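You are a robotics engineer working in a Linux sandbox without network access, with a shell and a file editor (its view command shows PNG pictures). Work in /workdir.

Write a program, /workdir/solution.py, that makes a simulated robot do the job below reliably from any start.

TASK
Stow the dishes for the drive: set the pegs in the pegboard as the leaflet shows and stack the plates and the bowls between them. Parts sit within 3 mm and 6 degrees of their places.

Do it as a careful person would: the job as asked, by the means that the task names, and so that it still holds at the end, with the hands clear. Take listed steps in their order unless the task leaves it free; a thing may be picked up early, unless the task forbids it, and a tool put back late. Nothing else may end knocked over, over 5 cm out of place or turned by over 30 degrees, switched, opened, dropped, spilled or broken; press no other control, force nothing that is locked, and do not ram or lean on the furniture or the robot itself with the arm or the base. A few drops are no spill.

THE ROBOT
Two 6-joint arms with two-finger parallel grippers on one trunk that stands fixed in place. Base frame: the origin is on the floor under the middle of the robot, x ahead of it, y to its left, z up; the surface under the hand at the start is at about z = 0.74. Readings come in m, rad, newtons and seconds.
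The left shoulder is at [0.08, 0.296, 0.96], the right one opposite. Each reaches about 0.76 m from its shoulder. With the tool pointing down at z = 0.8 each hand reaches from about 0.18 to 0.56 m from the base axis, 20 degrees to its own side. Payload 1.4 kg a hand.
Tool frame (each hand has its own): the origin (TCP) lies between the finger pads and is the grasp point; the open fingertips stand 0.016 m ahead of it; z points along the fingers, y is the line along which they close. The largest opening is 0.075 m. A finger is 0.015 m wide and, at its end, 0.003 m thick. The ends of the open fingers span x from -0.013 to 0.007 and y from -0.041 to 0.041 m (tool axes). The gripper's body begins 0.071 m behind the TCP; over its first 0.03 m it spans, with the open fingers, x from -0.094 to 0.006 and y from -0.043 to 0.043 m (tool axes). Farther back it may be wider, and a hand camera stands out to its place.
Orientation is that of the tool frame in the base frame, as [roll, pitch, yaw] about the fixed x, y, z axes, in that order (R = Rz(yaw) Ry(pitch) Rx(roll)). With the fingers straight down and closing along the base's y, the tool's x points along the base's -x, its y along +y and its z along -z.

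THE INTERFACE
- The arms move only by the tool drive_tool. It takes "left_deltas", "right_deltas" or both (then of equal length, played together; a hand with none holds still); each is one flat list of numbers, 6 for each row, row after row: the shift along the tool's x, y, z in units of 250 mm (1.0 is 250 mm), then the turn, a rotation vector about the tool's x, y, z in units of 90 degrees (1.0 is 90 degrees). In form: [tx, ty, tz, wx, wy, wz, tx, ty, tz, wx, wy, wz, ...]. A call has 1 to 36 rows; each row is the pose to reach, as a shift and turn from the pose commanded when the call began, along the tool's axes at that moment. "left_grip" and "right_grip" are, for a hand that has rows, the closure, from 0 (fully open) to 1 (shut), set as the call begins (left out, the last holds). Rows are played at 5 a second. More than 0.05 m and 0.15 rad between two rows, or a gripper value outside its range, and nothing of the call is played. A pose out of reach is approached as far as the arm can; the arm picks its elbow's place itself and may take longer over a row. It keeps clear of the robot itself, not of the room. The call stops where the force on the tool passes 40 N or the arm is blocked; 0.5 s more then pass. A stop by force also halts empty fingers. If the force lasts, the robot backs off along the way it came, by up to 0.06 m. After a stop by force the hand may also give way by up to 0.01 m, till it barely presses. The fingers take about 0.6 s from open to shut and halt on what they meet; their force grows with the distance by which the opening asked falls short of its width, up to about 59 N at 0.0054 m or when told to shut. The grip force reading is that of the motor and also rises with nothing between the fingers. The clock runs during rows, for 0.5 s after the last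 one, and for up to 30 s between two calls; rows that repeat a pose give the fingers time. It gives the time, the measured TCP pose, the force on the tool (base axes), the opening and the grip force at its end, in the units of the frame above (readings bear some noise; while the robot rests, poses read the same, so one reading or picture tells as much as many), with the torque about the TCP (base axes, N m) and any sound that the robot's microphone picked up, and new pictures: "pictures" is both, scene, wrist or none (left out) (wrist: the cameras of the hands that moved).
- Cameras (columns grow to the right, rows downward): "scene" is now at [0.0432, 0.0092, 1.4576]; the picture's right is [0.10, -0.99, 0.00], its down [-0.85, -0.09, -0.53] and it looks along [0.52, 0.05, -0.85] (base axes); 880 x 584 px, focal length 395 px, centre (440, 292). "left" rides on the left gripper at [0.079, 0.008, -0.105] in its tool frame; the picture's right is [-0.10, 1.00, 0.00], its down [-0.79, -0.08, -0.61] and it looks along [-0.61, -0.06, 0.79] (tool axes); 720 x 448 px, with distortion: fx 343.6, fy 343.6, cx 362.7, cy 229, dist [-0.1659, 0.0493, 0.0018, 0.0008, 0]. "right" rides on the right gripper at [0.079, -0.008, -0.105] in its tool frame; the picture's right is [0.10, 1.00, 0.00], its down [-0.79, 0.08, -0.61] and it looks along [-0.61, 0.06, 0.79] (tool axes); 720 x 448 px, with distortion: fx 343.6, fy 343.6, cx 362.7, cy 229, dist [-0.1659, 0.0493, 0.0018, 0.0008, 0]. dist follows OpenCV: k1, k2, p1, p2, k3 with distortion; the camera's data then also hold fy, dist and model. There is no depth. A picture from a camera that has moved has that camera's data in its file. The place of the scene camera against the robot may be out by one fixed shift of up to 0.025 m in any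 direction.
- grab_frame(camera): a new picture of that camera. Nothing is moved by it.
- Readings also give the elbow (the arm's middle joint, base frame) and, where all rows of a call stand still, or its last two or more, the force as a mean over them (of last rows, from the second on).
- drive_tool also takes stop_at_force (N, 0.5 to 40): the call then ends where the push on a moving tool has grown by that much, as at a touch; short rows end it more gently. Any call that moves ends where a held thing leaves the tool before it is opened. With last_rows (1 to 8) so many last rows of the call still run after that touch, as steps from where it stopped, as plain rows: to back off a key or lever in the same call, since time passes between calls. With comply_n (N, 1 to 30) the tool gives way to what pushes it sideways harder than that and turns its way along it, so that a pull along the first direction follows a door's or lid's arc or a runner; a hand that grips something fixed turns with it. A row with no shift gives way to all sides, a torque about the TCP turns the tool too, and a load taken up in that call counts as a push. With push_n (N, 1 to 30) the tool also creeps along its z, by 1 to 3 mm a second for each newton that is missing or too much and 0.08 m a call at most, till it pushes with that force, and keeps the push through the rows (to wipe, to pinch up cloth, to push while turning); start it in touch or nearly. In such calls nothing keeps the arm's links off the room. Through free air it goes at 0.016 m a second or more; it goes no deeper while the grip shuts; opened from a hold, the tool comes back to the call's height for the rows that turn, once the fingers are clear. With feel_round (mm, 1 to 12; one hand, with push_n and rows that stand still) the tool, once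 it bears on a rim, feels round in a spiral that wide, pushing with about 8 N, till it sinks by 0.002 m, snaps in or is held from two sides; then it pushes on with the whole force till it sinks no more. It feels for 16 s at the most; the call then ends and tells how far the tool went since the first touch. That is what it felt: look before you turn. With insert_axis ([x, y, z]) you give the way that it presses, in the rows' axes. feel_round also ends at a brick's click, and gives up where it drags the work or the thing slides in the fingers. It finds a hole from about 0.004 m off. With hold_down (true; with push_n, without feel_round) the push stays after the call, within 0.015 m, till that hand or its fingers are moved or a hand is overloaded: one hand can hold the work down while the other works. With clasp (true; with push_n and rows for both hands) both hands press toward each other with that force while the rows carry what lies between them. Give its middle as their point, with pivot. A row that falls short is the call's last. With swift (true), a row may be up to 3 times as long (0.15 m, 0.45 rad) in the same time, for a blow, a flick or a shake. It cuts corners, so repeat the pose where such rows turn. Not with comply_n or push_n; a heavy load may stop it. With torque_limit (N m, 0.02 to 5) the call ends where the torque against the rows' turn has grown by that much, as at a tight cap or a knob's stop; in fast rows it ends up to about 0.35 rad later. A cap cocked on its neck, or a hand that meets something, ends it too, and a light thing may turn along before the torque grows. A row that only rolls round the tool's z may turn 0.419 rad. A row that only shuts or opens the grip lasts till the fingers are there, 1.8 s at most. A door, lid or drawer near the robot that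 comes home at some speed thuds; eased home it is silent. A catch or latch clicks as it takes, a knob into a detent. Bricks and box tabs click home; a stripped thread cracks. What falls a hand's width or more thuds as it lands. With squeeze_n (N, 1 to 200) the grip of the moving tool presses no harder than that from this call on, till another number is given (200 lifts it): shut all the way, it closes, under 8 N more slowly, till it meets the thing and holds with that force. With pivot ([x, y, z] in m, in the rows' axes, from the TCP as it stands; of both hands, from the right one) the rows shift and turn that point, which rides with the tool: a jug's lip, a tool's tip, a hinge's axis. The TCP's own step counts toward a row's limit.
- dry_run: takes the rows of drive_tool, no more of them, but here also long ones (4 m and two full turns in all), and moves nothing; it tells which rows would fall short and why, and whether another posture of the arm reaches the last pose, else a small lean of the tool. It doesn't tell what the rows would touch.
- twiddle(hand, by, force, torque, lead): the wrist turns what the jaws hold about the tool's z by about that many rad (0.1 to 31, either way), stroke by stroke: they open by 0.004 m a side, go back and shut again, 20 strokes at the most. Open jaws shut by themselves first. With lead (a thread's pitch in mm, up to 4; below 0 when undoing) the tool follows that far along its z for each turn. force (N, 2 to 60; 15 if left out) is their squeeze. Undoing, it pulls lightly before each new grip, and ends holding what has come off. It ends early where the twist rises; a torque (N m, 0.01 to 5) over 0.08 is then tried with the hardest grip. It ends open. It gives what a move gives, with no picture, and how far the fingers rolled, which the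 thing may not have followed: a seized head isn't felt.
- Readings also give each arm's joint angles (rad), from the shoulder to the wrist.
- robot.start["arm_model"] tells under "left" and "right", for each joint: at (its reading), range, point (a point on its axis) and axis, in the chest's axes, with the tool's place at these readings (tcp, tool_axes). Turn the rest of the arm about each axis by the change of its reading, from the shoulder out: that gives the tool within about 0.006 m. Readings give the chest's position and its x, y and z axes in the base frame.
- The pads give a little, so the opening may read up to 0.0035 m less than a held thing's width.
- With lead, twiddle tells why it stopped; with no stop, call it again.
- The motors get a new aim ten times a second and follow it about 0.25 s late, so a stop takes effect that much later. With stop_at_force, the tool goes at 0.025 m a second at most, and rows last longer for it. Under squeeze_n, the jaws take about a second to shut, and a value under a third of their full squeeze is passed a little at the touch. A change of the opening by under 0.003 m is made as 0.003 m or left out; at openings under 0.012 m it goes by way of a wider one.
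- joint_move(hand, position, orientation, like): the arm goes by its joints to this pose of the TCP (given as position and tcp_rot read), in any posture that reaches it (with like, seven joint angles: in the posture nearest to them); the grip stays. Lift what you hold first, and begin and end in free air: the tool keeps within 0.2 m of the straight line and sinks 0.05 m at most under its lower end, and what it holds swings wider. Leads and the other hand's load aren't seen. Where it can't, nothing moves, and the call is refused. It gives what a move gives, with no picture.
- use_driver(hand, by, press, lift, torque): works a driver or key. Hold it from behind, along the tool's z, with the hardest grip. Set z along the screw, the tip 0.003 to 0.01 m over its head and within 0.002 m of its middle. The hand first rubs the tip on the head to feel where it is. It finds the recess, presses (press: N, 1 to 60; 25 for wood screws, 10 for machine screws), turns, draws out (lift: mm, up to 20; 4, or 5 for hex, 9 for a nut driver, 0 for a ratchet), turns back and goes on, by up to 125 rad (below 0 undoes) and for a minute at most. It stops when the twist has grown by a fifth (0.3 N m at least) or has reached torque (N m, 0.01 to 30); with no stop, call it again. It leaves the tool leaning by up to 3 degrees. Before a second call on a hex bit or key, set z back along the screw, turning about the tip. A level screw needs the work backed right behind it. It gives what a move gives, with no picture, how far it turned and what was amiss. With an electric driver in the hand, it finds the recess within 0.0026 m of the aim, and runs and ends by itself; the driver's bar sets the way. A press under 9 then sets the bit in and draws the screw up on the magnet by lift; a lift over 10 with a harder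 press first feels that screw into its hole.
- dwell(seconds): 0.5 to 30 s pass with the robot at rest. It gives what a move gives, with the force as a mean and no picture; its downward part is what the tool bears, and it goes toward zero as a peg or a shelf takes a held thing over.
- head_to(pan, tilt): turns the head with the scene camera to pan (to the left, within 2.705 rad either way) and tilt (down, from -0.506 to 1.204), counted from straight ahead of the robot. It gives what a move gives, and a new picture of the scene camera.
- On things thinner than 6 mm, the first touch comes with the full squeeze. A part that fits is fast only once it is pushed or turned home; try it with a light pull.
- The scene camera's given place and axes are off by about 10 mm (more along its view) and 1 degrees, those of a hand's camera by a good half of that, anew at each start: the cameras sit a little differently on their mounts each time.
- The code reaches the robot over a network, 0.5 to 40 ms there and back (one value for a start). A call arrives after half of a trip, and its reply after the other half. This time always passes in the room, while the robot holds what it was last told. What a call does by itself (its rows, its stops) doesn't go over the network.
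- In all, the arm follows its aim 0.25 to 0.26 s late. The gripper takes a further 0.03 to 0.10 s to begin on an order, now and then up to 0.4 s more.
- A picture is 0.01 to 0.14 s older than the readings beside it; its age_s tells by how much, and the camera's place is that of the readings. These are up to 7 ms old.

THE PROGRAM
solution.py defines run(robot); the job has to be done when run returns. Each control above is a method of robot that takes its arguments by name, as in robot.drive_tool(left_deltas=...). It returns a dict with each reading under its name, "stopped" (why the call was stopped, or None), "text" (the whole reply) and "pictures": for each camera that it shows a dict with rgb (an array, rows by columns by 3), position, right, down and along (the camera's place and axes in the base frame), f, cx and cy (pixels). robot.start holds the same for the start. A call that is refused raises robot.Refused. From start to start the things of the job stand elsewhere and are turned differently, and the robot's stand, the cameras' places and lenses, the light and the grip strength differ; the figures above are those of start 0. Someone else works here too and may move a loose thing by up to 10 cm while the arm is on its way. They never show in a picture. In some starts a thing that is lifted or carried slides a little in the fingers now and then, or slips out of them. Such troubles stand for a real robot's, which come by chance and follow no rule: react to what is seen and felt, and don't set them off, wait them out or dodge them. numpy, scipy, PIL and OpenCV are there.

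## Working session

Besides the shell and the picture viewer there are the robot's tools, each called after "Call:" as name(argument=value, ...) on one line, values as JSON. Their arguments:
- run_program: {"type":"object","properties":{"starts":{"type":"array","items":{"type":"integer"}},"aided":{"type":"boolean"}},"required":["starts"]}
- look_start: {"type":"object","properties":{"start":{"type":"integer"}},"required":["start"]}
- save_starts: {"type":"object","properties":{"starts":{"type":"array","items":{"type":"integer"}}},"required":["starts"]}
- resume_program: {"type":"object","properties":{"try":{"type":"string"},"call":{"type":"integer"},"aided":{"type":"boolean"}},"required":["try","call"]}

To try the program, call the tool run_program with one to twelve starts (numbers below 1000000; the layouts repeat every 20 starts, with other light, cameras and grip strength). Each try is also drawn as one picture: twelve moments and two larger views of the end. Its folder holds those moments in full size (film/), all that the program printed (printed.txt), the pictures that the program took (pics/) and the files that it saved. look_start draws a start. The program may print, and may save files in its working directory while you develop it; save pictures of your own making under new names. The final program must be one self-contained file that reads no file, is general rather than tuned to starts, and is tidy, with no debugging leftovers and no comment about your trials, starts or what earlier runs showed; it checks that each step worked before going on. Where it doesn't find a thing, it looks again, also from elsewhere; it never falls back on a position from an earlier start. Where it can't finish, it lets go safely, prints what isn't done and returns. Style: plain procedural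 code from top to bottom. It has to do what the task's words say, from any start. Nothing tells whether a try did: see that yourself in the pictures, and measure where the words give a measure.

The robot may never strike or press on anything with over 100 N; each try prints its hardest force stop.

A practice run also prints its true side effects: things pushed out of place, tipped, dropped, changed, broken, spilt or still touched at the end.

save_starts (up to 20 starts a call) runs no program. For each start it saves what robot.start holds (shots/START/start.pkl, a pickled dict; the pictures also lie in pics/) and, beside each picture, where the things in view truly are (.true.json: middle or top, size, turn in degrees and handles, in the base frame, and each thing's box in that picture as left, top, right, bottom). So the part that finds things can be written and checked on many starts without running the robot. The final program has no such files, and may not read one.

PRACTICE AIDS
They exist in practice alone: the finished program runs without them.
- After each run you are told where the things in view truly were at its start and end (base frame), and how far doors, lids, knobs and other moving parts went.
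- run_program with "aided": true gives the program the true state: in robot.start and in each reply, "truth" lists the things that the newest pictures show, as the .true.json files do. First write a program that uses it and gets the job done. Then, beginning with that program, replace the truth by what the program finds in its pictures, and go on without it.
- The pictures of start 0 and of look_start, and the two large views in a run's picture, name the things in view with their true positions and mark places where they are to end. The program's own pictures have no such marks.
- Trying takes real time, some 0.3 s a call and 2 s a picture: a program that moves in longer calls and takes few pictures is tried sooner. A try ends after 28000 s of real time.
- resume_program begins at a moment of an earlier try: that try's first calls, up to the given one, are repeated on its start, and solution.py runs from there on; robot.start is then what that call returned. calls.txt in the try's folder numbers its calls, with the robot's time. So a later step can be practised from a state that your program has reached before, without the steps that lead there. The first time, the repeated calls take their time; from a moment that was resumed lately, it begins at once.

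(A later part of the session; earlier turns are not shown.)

```bash
cd /workdir && cat src/00_head.py src/05_geometry.py src/10_kinematics.py src/15_motion.py
```

```text
"""Stow the dishes: set the pegs as the leaflet shows, then stack the plates and bowls between them.

The grid of holes in the pegboard is the yardstick for everything. Each arm calibrates its joints and
its camera against it, and every grasp and placing is guided and checked by the hand's camera.
"""
from itertools import permutations

import cv2
import numpy as np
from scipy.optimize import least_squares

# The kit (m). The board's frame lies in the middle of its top, x away from the red stripe, y to the left.
# A peg's frame lies in its shoulder and a dish's in the middle of its white rim, both with z upward.
TABLE_Z = 0.74
BOARD_Z = 0.754
HOLDER_Z = 0.756
PITCH = 0.04
HOLE_RADIUS = 0.004
ROWS, COLUMNS = 4, 8
STRIPE_EDGES = (-0.086, -0.08)
BOARD_HALF = np.array([0.09, 0.165])
DRAG_RADIUS = 0.15
PEG_RADIUS = 0.01
PIN_LENGTH = 0.011
PEG_LENGTH = {"short": 0.042, "tall": 0.072}
DISH = {
    "plate": {"radius": 0.0714, "height": 0.0298, "nesting": 0.0092, "weight": 1.0, "count": 2, "pegs": "short"},
    "bowl": {"radius": 0.0501, "height": 0.0478, "nesting": 0.01, "weight": 0.5, "count": 3, "pegs": "tall"},
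}
WALL_SLOPE = 0.44
TOLERANCE = (0.003, np.radians(6))
TRIES = 12

# The leaflet: places as (row from the stripe, column from the right end).
PEG_NODES = {"short": [(3, 7), (3, 4), (0, 7), (0, 4)], "tall": [(3, 2), (2, 0), (1, 3), (0, 1)]}
STACK_NODE = {"plate": (1.5, 5.5), "bowl": (1.5, 1.5)}

# The arms.
JOINTS = [0, 1, 3, 4, 5, 6]
CREEPING = [1, 3, 4]
FRICTION = np.array([0.004, 0.0, 0.011, 0.011, 0.012, 0.013])
LOAD_FRICTION = np.array([0.0, 0.063, 0.02, 0.077, 0.2, 0.0])
DROOP = np.array([0.0, -0.01, -0.013, -0.03, -0.1, 0.0])
CREEP_STRIDE = np.array([0.008, 0.008, 0.008, 0.02, 0.02, 0.02])
STIFFNESS = np.array([80.0, 80.0, 80.0, 10.0, 10.0, 10.0])
HAND_CENTRE = np.array([-0.04, 0.0, -0.12])
HAND_CAMERA = np.array([0.087, 0.0, -0.117])
# The arm's foot and the plate that it stands on, as cylinders (x, y, radius, top) from the arm's base.
TRUNK = np.array([[0.0, 0.0, 0.05, 0.007], [-10.0, 0.0, 10.09, -0.116]])
EASY_REACH, UTMOST_REACH = 0.655, 0.685
FULL_OPENING = 0.075
FINGERTIP = np.array([0.0052, 0.002, 0.016])

UP = np.array([0.0, 0.0, 1.0])
OTHER, DARK, WHITE, TABLE, WOOD, BROWN, ORANGE, TEAL = range(8)
COLOUR = {"short": BROWN, "tall": WHITE, "plate": TEAL, "bowl": ORANGE}
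NAME = {"short": "short peg", "tall": "tall peg", "plate": "plate", "bowl": "bowl"}
WOOD_RGB = np.array([170.0, 136.0, 89.0])


class Trouble(Exception):
    """A step did not work out."""


# ---------------------------------------------------------------- geometry

def turn(vector):
    return cv2.Rodrigues(np.array(vector, float))[0]


def turn_vector(matrix):
    axis = np.array([matrix[2, 1] - matrix[1, 2], matrix[0, 2] - matrix[2, 0], matrix[1, 0] - matrix[0, 1]]) / 2
    size = np.linalg.norm(axis)
    return axis * np.arctan2(size, (np.trace(matrix) - 1) / 2) / max(size, 1e-12)


def frame(position=(0, 0, 0), rotation=np.eye(3)):
    pose = np.eye(4)
    pose[:3, :3] = rotation
    pose[:3, 3] = position
    return pose


def nudge(six):
    """The pose made of a shift and a rotation vector."""
    return frame(six[:3], turn(six[3:]))


def invert(pose):
    return frame(-pose[:3, :3].T @ pose[:3, 3], pose[:3, :3].T)


def apply(pose, points):
    return np.asarray(points, float) @ pose[:3, :3].T + pose[:3, 3]


def shifted(pose, shift):
    return frame(pose[:3, 3] + shift, pose[:3, :3])


def unit(vector):
    return vector / np.maximum(np.linalg.norm(vector, axis=-1, keepdims=True), 1e-12)


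def tidy_rotation(matrix):
    left, _, right = np.linalg.svd(matrix)
    return left @ right


def heading(pose):
    return np.arctan2(pose[1, 0], pose[0, 0])


def spin(angle):
    return frame(rotation=turn(angle * UP))


def upright(pose, axis=UP):
    """The pose turned the shortest way until its z lies along the axis."""
    hinge = np.cross(pose[:3, 2], axis)
    return frame(pose[:3, 3], turn(unit(hinge) * np.arctan2(np.linalg.norm(hinge), pose[:3, 2] @ axis)) @ pose[:3, :3])


def aligned(pose, other):
    """The pose moved to where another is, and turned the shortest way until their z axes agree."""
    return frame(other[:3, 3], upright(pose, other[:3, 2])[:3, :3])


def lean(pose):
    return np.arccos(np.clip(pose[2, 2], -1, 1))


def apart(pose, other):
    return np.linalg.norm(pose[:2, 3] - other[:2, 3])


def circle(radius, height=0.0, count=36):
    angles = np.arange(count) * 2 * np.pi / count
    return np.c_[radius * np.cos(angles), radius * np.sin(angles), np.full(count, height)]


def hand_pose(position, yaw, tilt, roll=0.0):
    """Fingers down, swung by tilt toward the direction yaw and by roll toward its left."""
    return frame(position, turn(yaw * UP) @ turn([roll, 0, 0]) @ turn([0, -tilt, 0]) @ np.diag([-1.0, 1.0, -1.0]))


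def between(start, end, share):
    rotation = start[:3, :3] @ turn(share * turn_vector(start[:3, :3].T @ end[:3, :3]))
    return frame(start[:3, 3] + share * (end[:3, 3] - start[:3, 3]), rotation)


# ---------------------------------------------------------------- kinematics

def make_arm(robot, name):
    model = robot.start["arm_model"][name]
    chest = np.array(robot.start["chest position"])
    arm = {
        "robot": robot, "name": name, "side": 1 if name == "left" else -1,
        "zero": np.array(model["at"])[JOINTS], "range": np.array(model["range"])[JOINTS],
        "points": np.array(model["point"])[JOINTS] + chest, "axes": unit(np.array(model["axis"])[JOINTS]),
        "tool": frame(model["tcp"] + chest, tidy_rotation(np.array(model["tool_axes"]).T)),
        "trim": np.zeros((2, 6)), "errors": np.zeros(18), "sightings": [], "tips": None,
        "gains": np.ones(3), "held": None, "parked": False, "failed": [],
    }
    arm["range"] += [0.04, -0.04]
    arm["range"][2, 0] = 0.45
    read_arm(arm, robot.start)
    arm["aim"] = arm["q"]
    arm["mount"] = invert(forward(arm, arm["q"])[0]) @ camera_pose(robot.start["pictures"][name])
    return arm


def forward(arm, q):
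    """Tool pose and Jacobian at the joint angles q."""
    chain, points, axes = np.eye(4), [], []
    for point, axis, angle in zip(arm["points"], arm["axes"], q - arm["zero"]):
        points.append(apply(chain, point))
        axes.append(chain[:3, :3] @ axis)
        rotation = turn(axis * angle)
        chain = chain @ frame(point - rotation @ point, rotation)
    pose, axes = chain @ arm["tool"], np.array(axes)
    return pose, np.vstack([np.cross(axes, pose[:3, 3] - np.array(points)).T, axes.T])


def weight_torques(pose, jacobian, point):
    """The torques on the joints of a weight of one newton at a point of the tool."""
    return -jacobian[2] - np.cross(jacobian[3:].T, pose[:3, :3] @ point)[:, 2]


def true_forward(arm, q, errors=None):
    """As forward, with the calibrated errors: joint offsets, sag under gravity and the place of the stand."""
    errors = arm["errors"] if errors is None else errors
    load = weight_torques(*forward(arm, q), HAND_CENTRE)
    sag = np.array([0.0, errors[12], 0.02 + errors[13], 0.1 + errors[14], 0.1 + errors[14], 0.0])
    pose, jacobian = forward(arm, q + errors[:6] + sag * load)
    return shifted(pose, errors[15:18]), jacobian


def pose_error(goal, pose):
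    return np.r_[goal[:3, 3] - pose[:3, 3], turn_vector(goal[:3, :3] @ pose[:3, :3].T)]


def inverse(arm, goal, q, model=true_forward):
    """Joint angles for a pose, starting from q, and how far they miss it."""
    scale = np.array([1, 1, 1, 0.2, 0.2, 0.2])
    for _ in range(25):
        pose, jacobian = model(arm, q)
        miss, jacobian = scale * pose_error(goal, pose), scale[:, None] * jacobian
        if np.linalg.norm(miss) < 5e-5:
            break
        step = np.linalg.solve(jacobian.T @ jacobian + 2e-5 * np.eye(6), jacobian.T @ miss)
        q = np.clip(q + step / max(1.0, np.abs(step).max() / 0.5), *arm["range"].T)
    return q, np.linalg.norm(miss)


def read_arm(arm, reply):
    name = arm["name"]
    roll, pitch, yaw = reply[name + "_tcp_rot"]
    pose = frame(reply[name + "_position"], turn(yaw * UP) @ turn([0, pitch, 0]) @ turn([roll, 0, 0]))
    q = np.array(reply[name + "_joint angles"])[JOINTS]
    reached, jacobian = forward(arm, q)
    scale = np.array([5, 5, 5, 1, 1, 1.0])
    jacobian = scale[:, None] * jacobian
    arm["q"] = q + np.linalg.solve(jacobian.T @ jacobian + np.eye(6), jacobian.T @ (scale * pose_error(pose, reached)))
    arm["opening"] = reply[name + "_gripper_width"]


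def tool_pose(arm):
    return true_forward(arm, arm["q"])[0]


def arm_base(arm):
    """The point on the arm's upright first axis at the shoulder's height."""
    return np.r_[arm["points"][0, :2], arm["points"][1, 2]] + arm["errors"][15:18]


def azimuth(arm, pose):
    x, y = pose[:2, 3] - arm_base(arm)[:2]
    return np.arctan2(y, x)


def point_jacobian(arm, point, q=None):
    """Where a point of the tool is, and how it moves with each joint."""
    pose, jacobian = true_forward(arm, arm["q"] if q is None else q)
    return apply(pose, point), jacobian[:3] + np.cross(jacobian[3:].T, pose[:3, :3] @ point).T


# ---------------------------------------------------------------- motion

def leads(arm, q):
    """How far each joint's aim must lie from it to overcome friction and load: backward (row 0) and forward (row 1)."""
    pose, jacobian = forward(arm, q)
    load = weight_torques(pose, jacobian, HAND_CENTRE)
    middle = DROOP * load
    if arm["held"] and arm["held"]["kind"] in DISH:
        weight = DISH[arm["held"]["kind"]]["weight"]
        middle -= weight * weight_torques(pose, jacobian, arm["held"]["hold"][:3, 3]) / STIFFNESS
    return middle + np.outer([-1, 1], FRICTION + LOAD_FRICTION * np.abs(load))


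def dead_band(arm, q):
    """The middle and the half width of the leads at which each joint stays put, as lately felt."""
    back, forth = leads(arm, q) + arm["trim"]
    return (forth + back) / 2, (forth - back) / 2


def feel_leads(arm, slid):
    """Joints that just slid to a stop trail their aims by exactly their leads."""
    usual = leads(arm, arm["q"])
    limit = 0.3 * (usual[1] - usual[0])
    felt = np.clip(arm["aim"] - arm["q"] - usual, -limit, limit)
    arm["trim"] = np.where(np.outer([-1, 1], slid) > 0.004, felt, arm["trim"])


def play(arm, aims, rest=2, opening=None):
    """Send aims for the joints as rows."""
    name, origin = arm["name"], invert(forward(arm, arm["aim"])[0])
    rows = [np.eye(4)]
    for aim in aims:
        last, pose = rows[-1], origin @ forward(arm, aim)[0]
        gap = pose_error(pose, last)
        count = int(max(np.linalg.norm(gap[:3]) / 0.048, np.linalg.norm(gap[3:]) / 0.145)) + 1
        rows += [between(last, pose, (k + 1) / count) for k in range(count)]
    rows += [rows[-1]] * rest
    grip = {} if opening is None else {name + "_grip": float(1 - opening / FULL_OPENING)}
    arm["parked"] = False
    for first in range(1, len(rows), 36):
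        part = [invert(rows[first - 1]) @ row for row in rows[first:first + 36]]
        deltas = [np.r_[row[:3, 3] / 0.25, turn_vector(row[:3, :3]) / (np.pi / 2)] for row in part]
        reply = arm["robot"].drive_tool(**{name + "_deltas": np.ravel(deltas).tolist()}, **grip)
        read_arm(arm, reply)
        if reply["stopped"] or "out of reach" in reply["text"]:
            arm["aim"] = arm["q"] if reply["stopped"] else np.clip(aims[-1], *arm["q"] + leads(arm, arm["q"]))
            raise Trouble(f"the {name} arm was held up ({reply['stopped'] or 'out of reach'})")
    arm["aim"] = aims[-1]


def drive(arm, path, rest=2, opening=None, force=None):
    """Follow joint angles, with each joint's aim led by its dead band and by what it takes to exert a force."""
    arm["trim"] = np.zeros((2, 6))
    middle, band = dead_band(arm, arm["q"])
    aims, last, way, run_up = [], arm["q"], np.clip((arm["aim"] - arm["q"] - middle) / band, -1, 1), np.zeros(6)
    for q in path:
        step, (middle, band) = q - last, dead_band(arm, q)
        moves = np.abs(step) > 0.0005
        run_up = np.where(moves & (step * run_up < 0), 0.0, run_up) + step
        way = np.where(moves, np.sign(step), way)
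        aims.append(q + middle + way * band + (0 if force is None else force @ forward(arm, q)[1][:3] / STIFFNESS))
        last = q
    play(arm, aims, rest, opening)
    if force is None:
        feel_leads(arm, (run_up + arm["q"] - last) * (np.abs(run_up) > 0.015))


def swing(arm, start, end, share):
    """A pose between two others, on an arc round the arm's base."""
    angles = azimuth(arm, start), azimuth(arm, end)
    axis = frame(arm_base(arm))
    ends = [spin(-angle) @ invert(axis) @ pose for angle, pose in zip(angles, (start, end))]
    return axis @ spin(angles[0] + share * (angles[1] - angles[0])) @ between(*ends, share)


def move(arm, *legs, **options):
    """Go through legs of (pose, metres per row)."""
    q, pose, path = arm["q"], tool_pose(arm), []
    for goal, stride in legs:
        gap = pose_error(goal, pose)
        count = int(max(np.linalg.norm(gap[:3]) / stride, np.linalg.norm(gap[3:]) / (3.5 * stride))) + 1
        for k in range(count):
            q, miss = inverse(arm, swing(arm, pose, goal, (k + 1) / count), q)
            path.append(q)
        if miss > 0.02:
            raise Trouble(f"a pose is out of the {arm['name']} arm's reach")
        pose = goal
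    drive(arm, path, **options)


def easy_aim(arm):
    """An aim near the present one at which no joint moves or presses."""
    middle, band = dead_band(arm, arm["q"])
    limit = band * [0.2, 0.6, 0.2, 0.3, 0.3, 0.3]
    return np.clip(arm["aim"], arm["q"] + middle - limit, arm["q"] + middle + limit)


def creep(arm, step, slack, tries=4, touching=False):
    """Turn the joints by a small step, urging each on till it is within its slack of it."""
    goal = arm["q"] + step
    for attempt in range(tries):
        q, way, (middle, band) = arm["q"], np.sign(goal - arm["q"]), dead_band(arm, arm["q"])
        moves = (np.abs(goal - q) > slack) & (step != 0)
        if not moves.any():
            return
        urge = np.maximum((arm["aim"] - q - middle) * way + 0.1 * band * (attempt > 0), 0.9 * band)
        aim = np.where(moves, q + middle + way * urge, easy_aim(arm))
        count = int(np.max(np.abs(goal - q) * moves / CREEP_STRIDE)) + 1
        play(arm, [aim + moves * (goal - q) * (k + 1) / count for k in range(count)])
        if not touching:
            feel_leads(arm, arm["q"] - q)


def settle(arm, point, target, within, hold_height=False, **options):
    """Creep with the shoulder and the wrist until a point of the tool is at the target.

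    With hold_height the shoulder waits, so that a later turn of it alone takes the point there.
    """
    place, jacobian = point_jacobian(arm, point)
    step = np.zeros(6)
    step[CREEPING] = np.clip(np.linalg.solve(jacobian[:, CREEPING], target - place), -0.1, 0.1)
    step[1] *= not hold_height
    creep(arm, step, within * np.array([1, 2, 1, 1, 1, 1]) / np.linalg.norm(jacobian + 1e-9, axis=0), **options)


def lower(arm, point, height, **options):
    """Bring a point of the tool to a height, or lightly onto what is in its way, and return where it got to.

    The shoulder alone turns, which keeps the point on a known arc whatever the friction does.
    """
    place, jacobian = point_jacobian(arm, point)
    creep(arm, np.eye(6)[1] * (height - place[2]) / jacobian[2, 1], 0.0025 / abs(jacobian[2, 1]), **options)
    return point_jacobian(arm, point)[0][2]


def press(arm, point, force):
    """Lead the aims so that a point of the tool pushes with a force."""
    torque, (middle, band) = point_jacobian(arm, point)[1].T @ force, dead_band(arm, arm["q"])
    play(arm, [arm["q"] + middle + torque / STIFFNESS + band * np.sign(torque) * [0, 1, 1, 0, 0, 0]])


def set_fingers(arm, opening):
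    """Ease the joints, then open or shut the fingers."""
    play(arm, [easy_aim(arm)], rest=1)
    arm["held"] = None
    play(arm, [easy_aim(arm)], rest=3, opening=opening)
```

```bash
cd /workdir && cat src/20_cameras.py src/25_board.py src/30_shapes.py
```

```text
# ---------------------------------------------------------------- cameras

def camera_pose(picture):
    return frame(picture["position"], tidy_rotation(np.c_[picture["right"], picture["down"], picture["along"]]))


def make_view(picture, pose, gains, grip=None):
    lens = np.array([[picture["f"], 0, picture["cx"]], [0, picture.get("fy", picture["f"]), picture["cy"]], [0, 0, 1]])
    rgb = cv2.GaussianBlur((picture["rgb"] * gains).astype(np.float32), (0, 0), 0.6)
    bend = np.array(picture.get("dist", np.zeros(5)), float)
    return {"rgb": rgb, "classes": classify(rgb), "lens": lens, "bend": bend, "pose": pose, "grip": grip}


def hand_view(arm):
    picture = arm["robot"].grab_frame(camera=arm["name"])["pictures"][arm["name"]]
    tool = tool_pose(arm)
    return make_view(picture, tool @ nudge(arm["errors"][6:12]) @ arm["mount"], arm["gains"], tool if arm["held"] else None)


def project(view, points):
    """Pixels of points; those behind the camera land far outside the picture."""
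    local = apply(invert(view["pose"]), points)
    flat = local[..., :2] / np.maximum(local[..., 2:], 1e-3)
    x, y = np.moveaxis(np.clip(flat, -5, 5), -1, 0)
    k1, k2, p1, p2, k3 = view["bend"]
    r2 = x * x + y * y
    gain = 1 + r2 * (k1 + r2 * (k2 + r2 * k3))
    u = x * gain + 2 * p1 * x * y + p2 * (r2 + 2 * x * x)
    v = y * gain + 2 * p2 * x * y + p1 * (r2 + 2 * y * y)
    return np.stack([u, v], -1) * np.diag(view["lens"])[:2] + view["lens"][:2, 2]


def rays(view, pixels):
    pixels = np.asarray(pixels, float).reshape(-1, 1, 2)
    flat = cv2.undistortPointsIter(pixels, view["lens"], view["bend"], None, None, (cv2.TERM_CRITERIA_COUNT, 20, 0))
    return np.c_[flat[:, 0], np.ones(len(flat))] @ view["pose"][:3, :3].T


def on_plane(view, pixels, plane):
    """Where the pixels' rays meet the x-y plane of a frame, in that frame."""
    eye, directions = apply(invert(plane), view["pose"][:3, 3]), rays(view, pixels) @ plane[:3, :3]
    return eye + directions * eye[2] / np.maximum(-directions[:, 2:], 1e-3)


def in_picture(view, pixels, margin=3):
    height, width = view["rgb"].shape[:2]
    return np.all((pixels >= margin) & (pixels <= [width - 1 - margin, height - 1 - margin]), axis=-1)


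def sample(image, pixels):
    """Interpolated values of an image at an array of pixels."""
    grid = np.asarray(pixels, np.float32).reshape(-1, pixels.shape[-2], 2)
    values = cv2.remap(image, grid[..., 0], grid[..., 1], cv2.INTER_LINEAR, borderMode=cv2.BORDER_REPLICATE)
    return values.reshape(pixels.shape[:-1] + image.shape[2:])


def classify(rgb):
    """The colour class of white-balanced pixels."""
    red, green, blue = np.moveaxis(rgb + 1, -1, 0)
    warm, yellow = np.log(red / green), np.log(green / blue)
    lush = yellow - 1.6 * warm
    tests = [(warm < -0.25) & (green > 22), (warm > 0.55) & (red > 85), (warm > 0.22) & (lush < -0.1) & (red < 125),
             (warm > 0.13) & (yellow > 0.28) & (red > 70), (lush > 0.11) & (green > 40), red < 88, warm < 0.2]
    return np.select(tests, [TEAL, ORANGE, BROWN, WOOD, TABLE, DARK, WHITE], OTHER).astype(np.uint8)


def classes_at(view, points):
    """The colour classes in which points show; OTHER outside the picture."""
    pixels = project(view, points)
    inside = in_picture(view, pixels)
    columns, rows = np.moveaxis(np.round(pixels * inside[..., None]).astype(int), -1, 0)
    return np.where(inside, view["classes"][rows, columns], OTHER)


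# ---------------------------------------------------------------- the board

def hole_places(nodes):
    nodes = np.asarray(nodes, float)
    return np.concatenate([(nodes - [(ROWS - 1) / 2, (COLUMNS - 1) / 2]) * PITCH, 0 * nodes[..., :1]], -1)


def nearest_nodes(points):
    exact = points[:, :2] / PITCH + [(ROWS - 1) / 2, (COLUMNS - 1) / 2]
    return np.round(exact), np.linalg.norm(exact - np.round(exact), axis=1) * PITCH


def wooden(rgb):
    """Which colours could be the board's, in light or in shade."""
    red, green, blue = np.moveaxis(rgb, -1, 0)
    return (red > np.maximum(1.35 * blue, 38)) & (np.abs(green / (red + 1) - 0.775) < 0.175)


def find_holes(view, board):
    """Pixels of the dark spots in wood that would be as large as a hole if they lay at the board's height."""
    rgb = view["rgb"]
    span = 41 if view["pose"][2, 3] < 1.25 else 11
    ratio = rgb[..., 0] / np.maximum(cv2.morphologyEx(rgb[..., 0], cv2.MORPH_CLOSE, np.ones((span, span))), 1)
    _, labels, boxes, _ = cv2.connectedComponentsWithStats((ratio < (0.55 if span > 11 else 0.8)).astype(np.uint8))
    wood, spots = wooden(rgb), []
    for label, (x, y, width, height, area) in enumerate(boxes):
        corners = np.array([[x, y], [x + width - 1, y + height - 1]])
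        if area < 3 or max(width, height) > span or not in_picture(view, corners, 3).all():
            continue
        window = np.s_[y - 3:y + height + 3, x - 3:x + width + 3]
        spot = (labels[window] == label).astype(np.uint8)
        near = cv2.dilate(spot, np.ones((3, 3))) > 0
        ring = (cv2.dilate(spot, np.ones((7, 7))) > 0) & ~near
        if wood[window][ring].mean() < 0.93:
            continue
        red = rgb[window][..., 0]
        darkness = np.clip((0.85 - red / np.median(red[ring])) / 0.4, 0, 1) * near
        moments = cv2.moments(darkness.astype(np.float32))
        if moments["m00"] > 1.5:
            spots.append([x - 3 + moments["m10"] / moments["m00"], y - 3 + moments["m01"] / moments["m00"], moments["m00"]])
    if not spots:
        return np.zeros((0, 2))
    spots = np.array(spots)
    middle, across, along = (on_plane(view, spots[:, :2] + step, board) for step in ([0, 0], [1, 0], [0, 1]))
    size = np.sqrt(spots[:, 2] * np.abs(np.cross(across - middle, along - middle)[:, 2]) / np.pi) / HOLE_RADIUS
    return spots[(size > (0.7 if span > 11 else 0.4)) & (size < 1.35), :2]


def fit_holes(view, pixels, nodes, prior, spread):
    """The board's pose near a prior that best explains the holes, and each hole's error in pixels."""
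    def misses(x):
        return project(view, apply(prior @ nudge(x * spread), hole_places(nodes))) - pixels
    x = least_squares(lambda x: np.r_[misses(x).ravel() / 0.3, x], np.zeros(6), loss="soft_l1", max_nfev=30).x
    return prior @ nudge(x * spread), np.linalg.norm(misses(x), axis=1)


def grow_lattice(view, pixels, seed, board, spread):
    """Match holes to an endless grid, outward from one of them."""
    points = on_plane(view, pixels, board)
    board = board @ frame(points[seed] - hole_places(nearest_nodes(points)[0][seed]))
    pose, distance = board, np.linalg.norm(points - points[seed], axis=1)
    for reach, slack in ((1.6, 0.012), (3.0, 0.01), (9.0, 0.008), (9.0, 0.003)):
        nodes, off = nearest_nodes(on_plane(view, pixels, pose))
        used = (distance < reach * PITCH) & (off < slack)
        if used.sum() < 3:
            return pose, nodes[:0], np.inf
        pose, errors = fit_holes(view, pixels[used], nodes[used], board, spread)
    return pose, nodes[used], np.median(errors)


def find_board(view, board, doubt=0.003, tilt_doubt=0.008):
    """The board's pose as this view shows it and the number of holes that vouch for it, or None."""
    pixels = find_holes(view, board)
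    if len(pixels) < 4:
        return None, 0
    points = on_plane(view, pixels, board)
    steps = (points[:, None] - points[None]) @ [1, 1j, 0]
    neighbours = np.abs(np.abs(steps) / PITCH - 1) < 0.2
    if neighbours.sum() >= 12:
        twist = np.angle(np.sum(steps[neighbours] ** 4)) / 4
        board = board @ nudge([0, 0, 0, 0, 0, twist * (abs(twist) > 0.05)])
    spread = np.array([doubt, doubt, 0.4 * tilt_doubt, tilt_doubt, tilt_doubt, 3 * doubt])
    seeds = np.argsort(-neighbours.sum(1), kind="stable")[:6:2]
    pose, nodes, error = max((grow_lattice(view, pixels, seed, board, spread) for seed in seeds), key=lambda fit: len(fit[1]))
    if len(nodes) < 4 or error > 0.6:
        return None, 0
    inside = hole_places(np.mgrid[:ROWS, :COLUMNS].reshape(2, -1).T)
    beside = hole_places([(row, column) for row in range(ROWS) for column in (-1.2, COLUMNS + 0.2)]
                         + [(row, column) for row in (-1.4, ROWS + 0.2) for column in range(COLUMNS)])
    choices = []
    for shift in np.mgrid[-9:10, -9:10].reshape(2, -1).T:
        count = np.all((nodes >= shift) & (nodes < shift + [ROWS, COLUMNS]), axis=1).sum()
        if count < 0.5 * len(nodes):
            continue
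        option = pose @ frame(np.r_[shift * PITCH, 0])
        astray = np.sum(classes_at(view, apply(option, inside)) == TABLE) + np.sum(classes_at(view, apply(option, beside)) == WOOD)
        choices.append((count - astray - 30 * np.linalg.norm(option[:2, 3] - board[:2, 3]), count, option))
    if not choices:
        return None, 0
    _, count, pose = max(choices, key=lambda choice: choice[0])
    return pose, count


def level(pose, height):
    return frame([pose[0, 3], pose[1, 3], height], turn(heading(pose) * UP))


def white_balance(view, board):
    """The gains that give the board's wood its usual colour."""
    pixels = project(view, apply(board, hole_places(np.mgrid[:ROWS - 1, :COLUMNS - 1].reshape(2, -1).T + 0.5)))
    colours = sample(view["rgb"], pixels)[in_picture(view, pixels)]
    return WOOD_RGB / np.median(colours[colours[:, 0] > 0.7 * np.percentile(colours[:, 0], 80)], axis=0)


# ---------------------------------------------------------------- pegs and dishes in pictures

def peg_body(kind):
    length = PEG_LENGTH[kind]
    return np.r_[circle(PEG_RADIUS), circle(PEG_RADIUS, length - 0.007), circle(0.0086, length - 0.0031), circle(0.005, length)]


def across(view, pose, points, reach):
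    """Pixels of closed lines on a body, their outward normals, and the picture's colours along them."""
    pixels = project(view, apply(pose, points))
    normals = unit((np.roll(pixels, -1, -2) - np.roll(pixels, 1, -2)) @ [[0, -1], [1, 0]])
    normals *= np.sign(np.sum(normals * (pixels - pixels.mean(-2, keepdims=True)), axis=(-2, -1), keepdims=True))
    pixels, normals, steps = pixels.reshape(-1, 2), normals.reshape(-1, 2), np.arange(-2 * reach, 2 * reach + 1) / 2
    return pixels, normals, steps, sample(view["rgb"], pixels[:, None] + steps[:, None] * normals[:, None])


def best_steps(score, steps):
    """Where each row of scores peaks, finer than a step, and how high."""
    rows, best = np.arange(len(score)), np.clip(score.argmax(1), 1, len(steps) - 2)
    before, peak, after = (score[rows, best + k] for k in (-1, 0, 1))
    return steps[best] + np.clip(0.25 * (after - before) / np.maximum(2 * peak - before - after, 1e-6), -0.5, 0.5), peak


def trace_peg(view, pose, kind, reach):
    """Points on a peg's outline, the normals there, the edges that the picture shows for them and their weights."""
    body = peg_body(kind)
    local = apply(invert(view["pose"]) @ pose, body)
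    flat = (local[:, :2] / local[:, 2:]).astype(np.float32)
    hull = cv2.convexHull(flat, returnPoints=False)[:, 0]
    hull = np.r_[hull, hull[0]]
    run = np.r_[0, np.cumsum(np.linalg.norm(np.diff(flat[hull], axis=0), axis=1))]
    points = np.transpose([np.interp(np.arange(120) * run[-1] / 120, run, axis) for axis in body[hull].T])
    pixels, normals, steps, colours = across(view, pose, points, reach + 4)
    classes = classify(cv2.blur(colours, (3, 3)))
    hidden, dim = np.zeros(len(points), bool), np.full((len(points), 1), kind == "short")
    if view["grip"] is not None:
        # The pads cover a held peg's sides, and its head mirrors the dark fingers.
        _, aside, ahead = apply(invert(view["grip"]) @ pose, points).T
        hidden = (ahead < FINGERTIP[2] + 0.006) & (np.abs(aside) > 0.007)
        dim |= points[:, 2:] > PEG_LENGTH[kind] - 0.008
    own = ((classes == COLOUR[kind]) | dim & np.isin(classes, (DARK, BROWN))).astype(float)
    rise = colours[:, 9:-7] - colours[:, 7:-9]
    change = np.where(dim, 0.6 * rise.sum(2), np.linalg.norm(rise, axis=2))
    inside, outside = (own[:, :-16] + own[:, 3:-13]) / 2, (own[:, 13:-3] + own[:, 16:]) / 2
    steps = steps[8:-8]
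    gate = cv2.blur(inside * (1 - 0.4 * outside), (7, 1)) * np.exp(-0.5 * (steps / reach) ** 2)
    rows, best = np.arange(len(gate)), (change * gate).argmax(1)
    near = np.abs(steps - steps[best, None]) <= 1.5
    light = colours ** 2
    offsets = best_steps(np.linalg.norm(light[:, 9:-7] - light[:, 7:-9], axis=2) * near, steps)[0]
    weights = np.clip(change[rows, best] / 20, 0, 1) * (gate[rows, best] > 0.3) * in_picture(view, pixels) * ~hidden
    return points, normals, pixels + offsets[:, None] * normals, weights


def trace_rim(view, pose, kind, reach):
    """As trace_peg, for the white line round a dish."""
    points = circle(DISH[kind]["radius"], count=120)
    pixels, normals, steps, colours = across(view, pose, points, reach + 6)
    blue, own = colours.min(2), cv2.dilate((classify(colours) == COLOUR[kind]).astype(np.uint8), np.ones((1, 5)))
    ridge = cv2.blur(blue, (3, 1))[:, 12:-12] - np.maximum(blue[:, 4:-20], blue[:, 20:-4])
    steps = steps[12:-12]
    gate = np.maximum(own[:, 3:-21], 0.7 * own[:, 21:-3]) * np.exp(-0.5 * (steps / reach) ** 2)
    rows, best = np.arange(len(gate)), (ridge * gate).argmax(1)
    crest = np.clip(blue[:, 12:-12] - (blue[rows, best + 12] - 0.6 * ridge[rows, best])[:, None], 1e-6, None)
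    crest *= np.abs(steps - steps[best, None]) <= 3
    offsets = crest @ steps / crest.sum(1)
    weights = np.clip((ridge * (gate > 0))[rows, best] / 30, 0, 1) * in_picture(view, pixels)
    return points, normals, pixels + offsets[:, None] * normals, weights


def trace_board(view, pose, _, reach):
    """As trace_peg, for the board's holes and for its stripe, which is taken in pieces."""
    holes = hole_places(np.mgrid[:ROWS, :COLUMNS].reshape(2, -1).T)[:, None] + circle(HOLE_RADIUS, count=12)
    piece = np.array([(x, way * y, 0) for x, way in zip(STRIPE_EDGES, (1, -1)) for y in np.linspace(-0.02, 0.02, 6)])
    lines = np.r_[holes, [piece + [0, y, 0] for y in np.linspace(-0.12, 0.12, 7)]]
    pixels, normals, steps, colours = across(view, pose, lines, reach + 3)
    green, steps = colours[..., 1] + 3, steps[6:-6]
    contrast = np.log(green[:, 10:-2] / green[:, 2:-10]) * wooden(colours[:, 12:])
    rows, best = np.arange(len(green)), (contrast * np.exp(-0.5 * (steps / reach) ** 2)).argmax(1)
    near = np.abs(steps - steps[best, None]) <= 2
    offsets = best_steps((green[:, 7:-5] - green[:, 5:-7]) * near, steps)[0]
    weights = (np.clip(contrast[rows, best] / 0.4 - 0.5, 0, 1) * in_picture(view, pixels)).reshape(-1, 12)
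    weights[len(holes):, [0, 5, 6, 11]] = 0
    weights *= weights.sum(1, keepdims=True) > 5
    return lines.reshape(-1, 3), normals, pixels + offsets[:, None] * normals, weights.ravel()


def fit_body(view, kind, start, prior, spread, reaches=(8, 4, 2, 2), pegs=()):
    """Refine a body's pose from its edges and those of pegs set in it. Returns the pose and the share that agrees."""
    trace = trace_peg if kind in PEG_LENGTH else trace_rim if kind in DISH else trace_board
    pose = start
    for reach in reaches:
        traces = [trace(view, pose, kind, reach)]
        for spot, peg in pegs:
            points, normals, edges, weights = trace_peg({**view, "grip": None}, pose @ frame(spot), peg, reach)
            traces.append((points + spot, normals, edges, 0.3 * weights))
        points, normals, edges, weights = map(np.concatenate, zip(*traces))

        def misses(pose):
            return np.sum((project(view, apply(pose, points)) - edges) * normals, axis=1)

        for softness in (1.0, 0.5, 0.25):
            miss, off = misses(pose), pose_error(invert(prior) @ pose, np.eye(4))
            slopes = np.transpose([misses(prior @ nudge(off + 1e-5 * step)) - miss for step in np.eye(6)]) / 1e-5 * spread
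            trust = weights / (1 + (miss / (softness * reach)) ** 2) ** 2
            step = np.linalg.solve(slopes.T @ (trust[:, None] * slopes) + np.eye(6), -slopes.T @ (trust * miss) - off / spread)
            pose = prior @ nudge(off + step * spread)
    return pose, np.mean((np.abs(misses(pose)) < 1) & (weights > 0.25))


def track_board(view, board, placed):
    """The board's pose where it is known to within some millimetres, from however little of it and its pegs shows."""
    spread = np.array([0.003, 0.003, 0.001, 0.004, 0.004, 0.005])
    pegs = [(spot, kind) for spot, kind in placed.items() if kind in PEG_LENGTH
            and in_picture(view, project(view, apply(board, spot + 0.03 * UP)))]
    starts = [board] + [board @ frame(shift) for shift in circle(0.005, count=6)]
    return max((fit_body(view, "board", start, board, spread, (6, 3, 2), pegs) for start in starts), key=lambda fit: fit[1])[0]


def peg_scores(view, kind, feet, axes):
    """How well pegs with these shoulders and axes would fill patches of their colour, and no more."""
    feet, axes = np.broadcast_arrays(feet[:, None], axes[..., None, :])
    sight = unit(feet + 0.02 * axes - view["pose"][:3, 3])
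    side = unit(np.cross(axes, sight))
    along = np.cross(sight, side)

    def share(marks):
        run, wide, beyond = np.array(marks).T[..., None]
        points = feet + (0.003 + run * (PEG_LENGTH[kind] - 0.011)) * axes + PEG_RADIUS * (wide * side + beyond * along)
        return np.mean(classes_at(view, points) == COLOUR[kind], axis=1)

    runs = np.linspace(0, 1, 4)
    inside = [(run, wide, 0) for run in runs for wide in (-0.6, 0, 0.6)] + 3 * [(0, 0, -0.45), (1, 0, 0.55)]
    outside = [(run, wide, 0) for run in runs for wide in (-1.45, 1.45)] + 3 * [(0, 0, -1.4), (1, 0, 1.45)]
    return share(inside) - share(outside)


def dish_scores(view, kind, centres, rotation):
    """How well dishes with their rims round these centres would fill patches of their colour, and no more."""
    def share(*radii):
        ring = np.concatenate([circle(radius * DISH[kind]["radius"], count=16) for radius in radii]) @ rotation.T
        return np.mean(classes_at(view, centres[:, None] + ring) == COLOUR[kind], axis=1)
    return share(0.4, 0.7, 0.88) - share(1.12, 1.3)


def fit_fallen(view, kind, guess):
    """As fit_body, for a dish that may lie higher than guessed, and aslant."""
    ray, spread = guess[:3, 3] - view["pose"][:3, 3], np.array([0.02, 0.02, 0.02, 0.2, 0.2, 1e-4])
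    starts = [shifted(guess, ray * rise / ray[2]) @ frame(rotation=turn(tilt))
              for rise in (0, 0.02, 0.04) for tilt in (0 * UP, *circle(0.3, count=6))]
    fits = [fit_body(view, kind, start, start, spread, (10, 6, 3, 2, 1)) for start in starts]
    return max(fits, key=lambda fit: fit[1] - 0.2 * lean(fit[0]))


def find_things(view, kind, middle, reach):
    """Poses of the things of a kind that stand like a pose and within reach of it, the likeliest first."""
    step, rotation, close = 0.002 if kind in PEG_LENGTH else 0.004, middle[:3, :3], view["pose"][2, 3] < 1.25
    places = apply(middle, np.mgrid[-reach[0]:reach[0]:step, -reach[1]:reach[1]:step, :1].reshape(3, -1).T)
    if kind in PEG_LENGTH:
        places = places[classes_at(view, places + PEG_LENGTH[kind] / 2 * UP) == COLOUR[kind]]
        scores, width = peg_scores(view, kind, places, UP), 2 * PEG_RADIUS
    else:
        places = places[np.any(classes_at(view, places[:, None] + circle(0.025, count=4)) == COLOUR[kind], axis=1)]
        scores, width = dish_scores(view, kind, places, rotation), 1.5 * DISH[kind]["radius"]
    found, spread = [], np.array([0.01, 0.01, 0.002, 0.01, 0.01, 1e-4])
    while len(scores) and scores.max() > 0.4 and len(found) < 12:
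        distance = np.linalg.norm(places - places[scores.argmax()], axis=1)
        guess = frame(places[(distance < width / 3) & (scores > scores.max() - 0.05)].mean(0), rotation)
        pose, agreement = fit_body(view, kind, guess, guess, spread, (8, 4, 2, 2) if close else (3, 2, 1))
        if kind in DISH and agreement < 0.75:
            fallen, support = fit_fallen(view, kind, guess)
            pose, agreement = (fallen, support) if support > agreement + 0.1 else (pose, agreement)
        found.append((scores.max() + agreement, agreement, pose))
        scores[distance < width] = 0
    return [pose for _, agreement, pose in sorted(found, key=lambda find: -find[0]) if agreement > 0.35]
```

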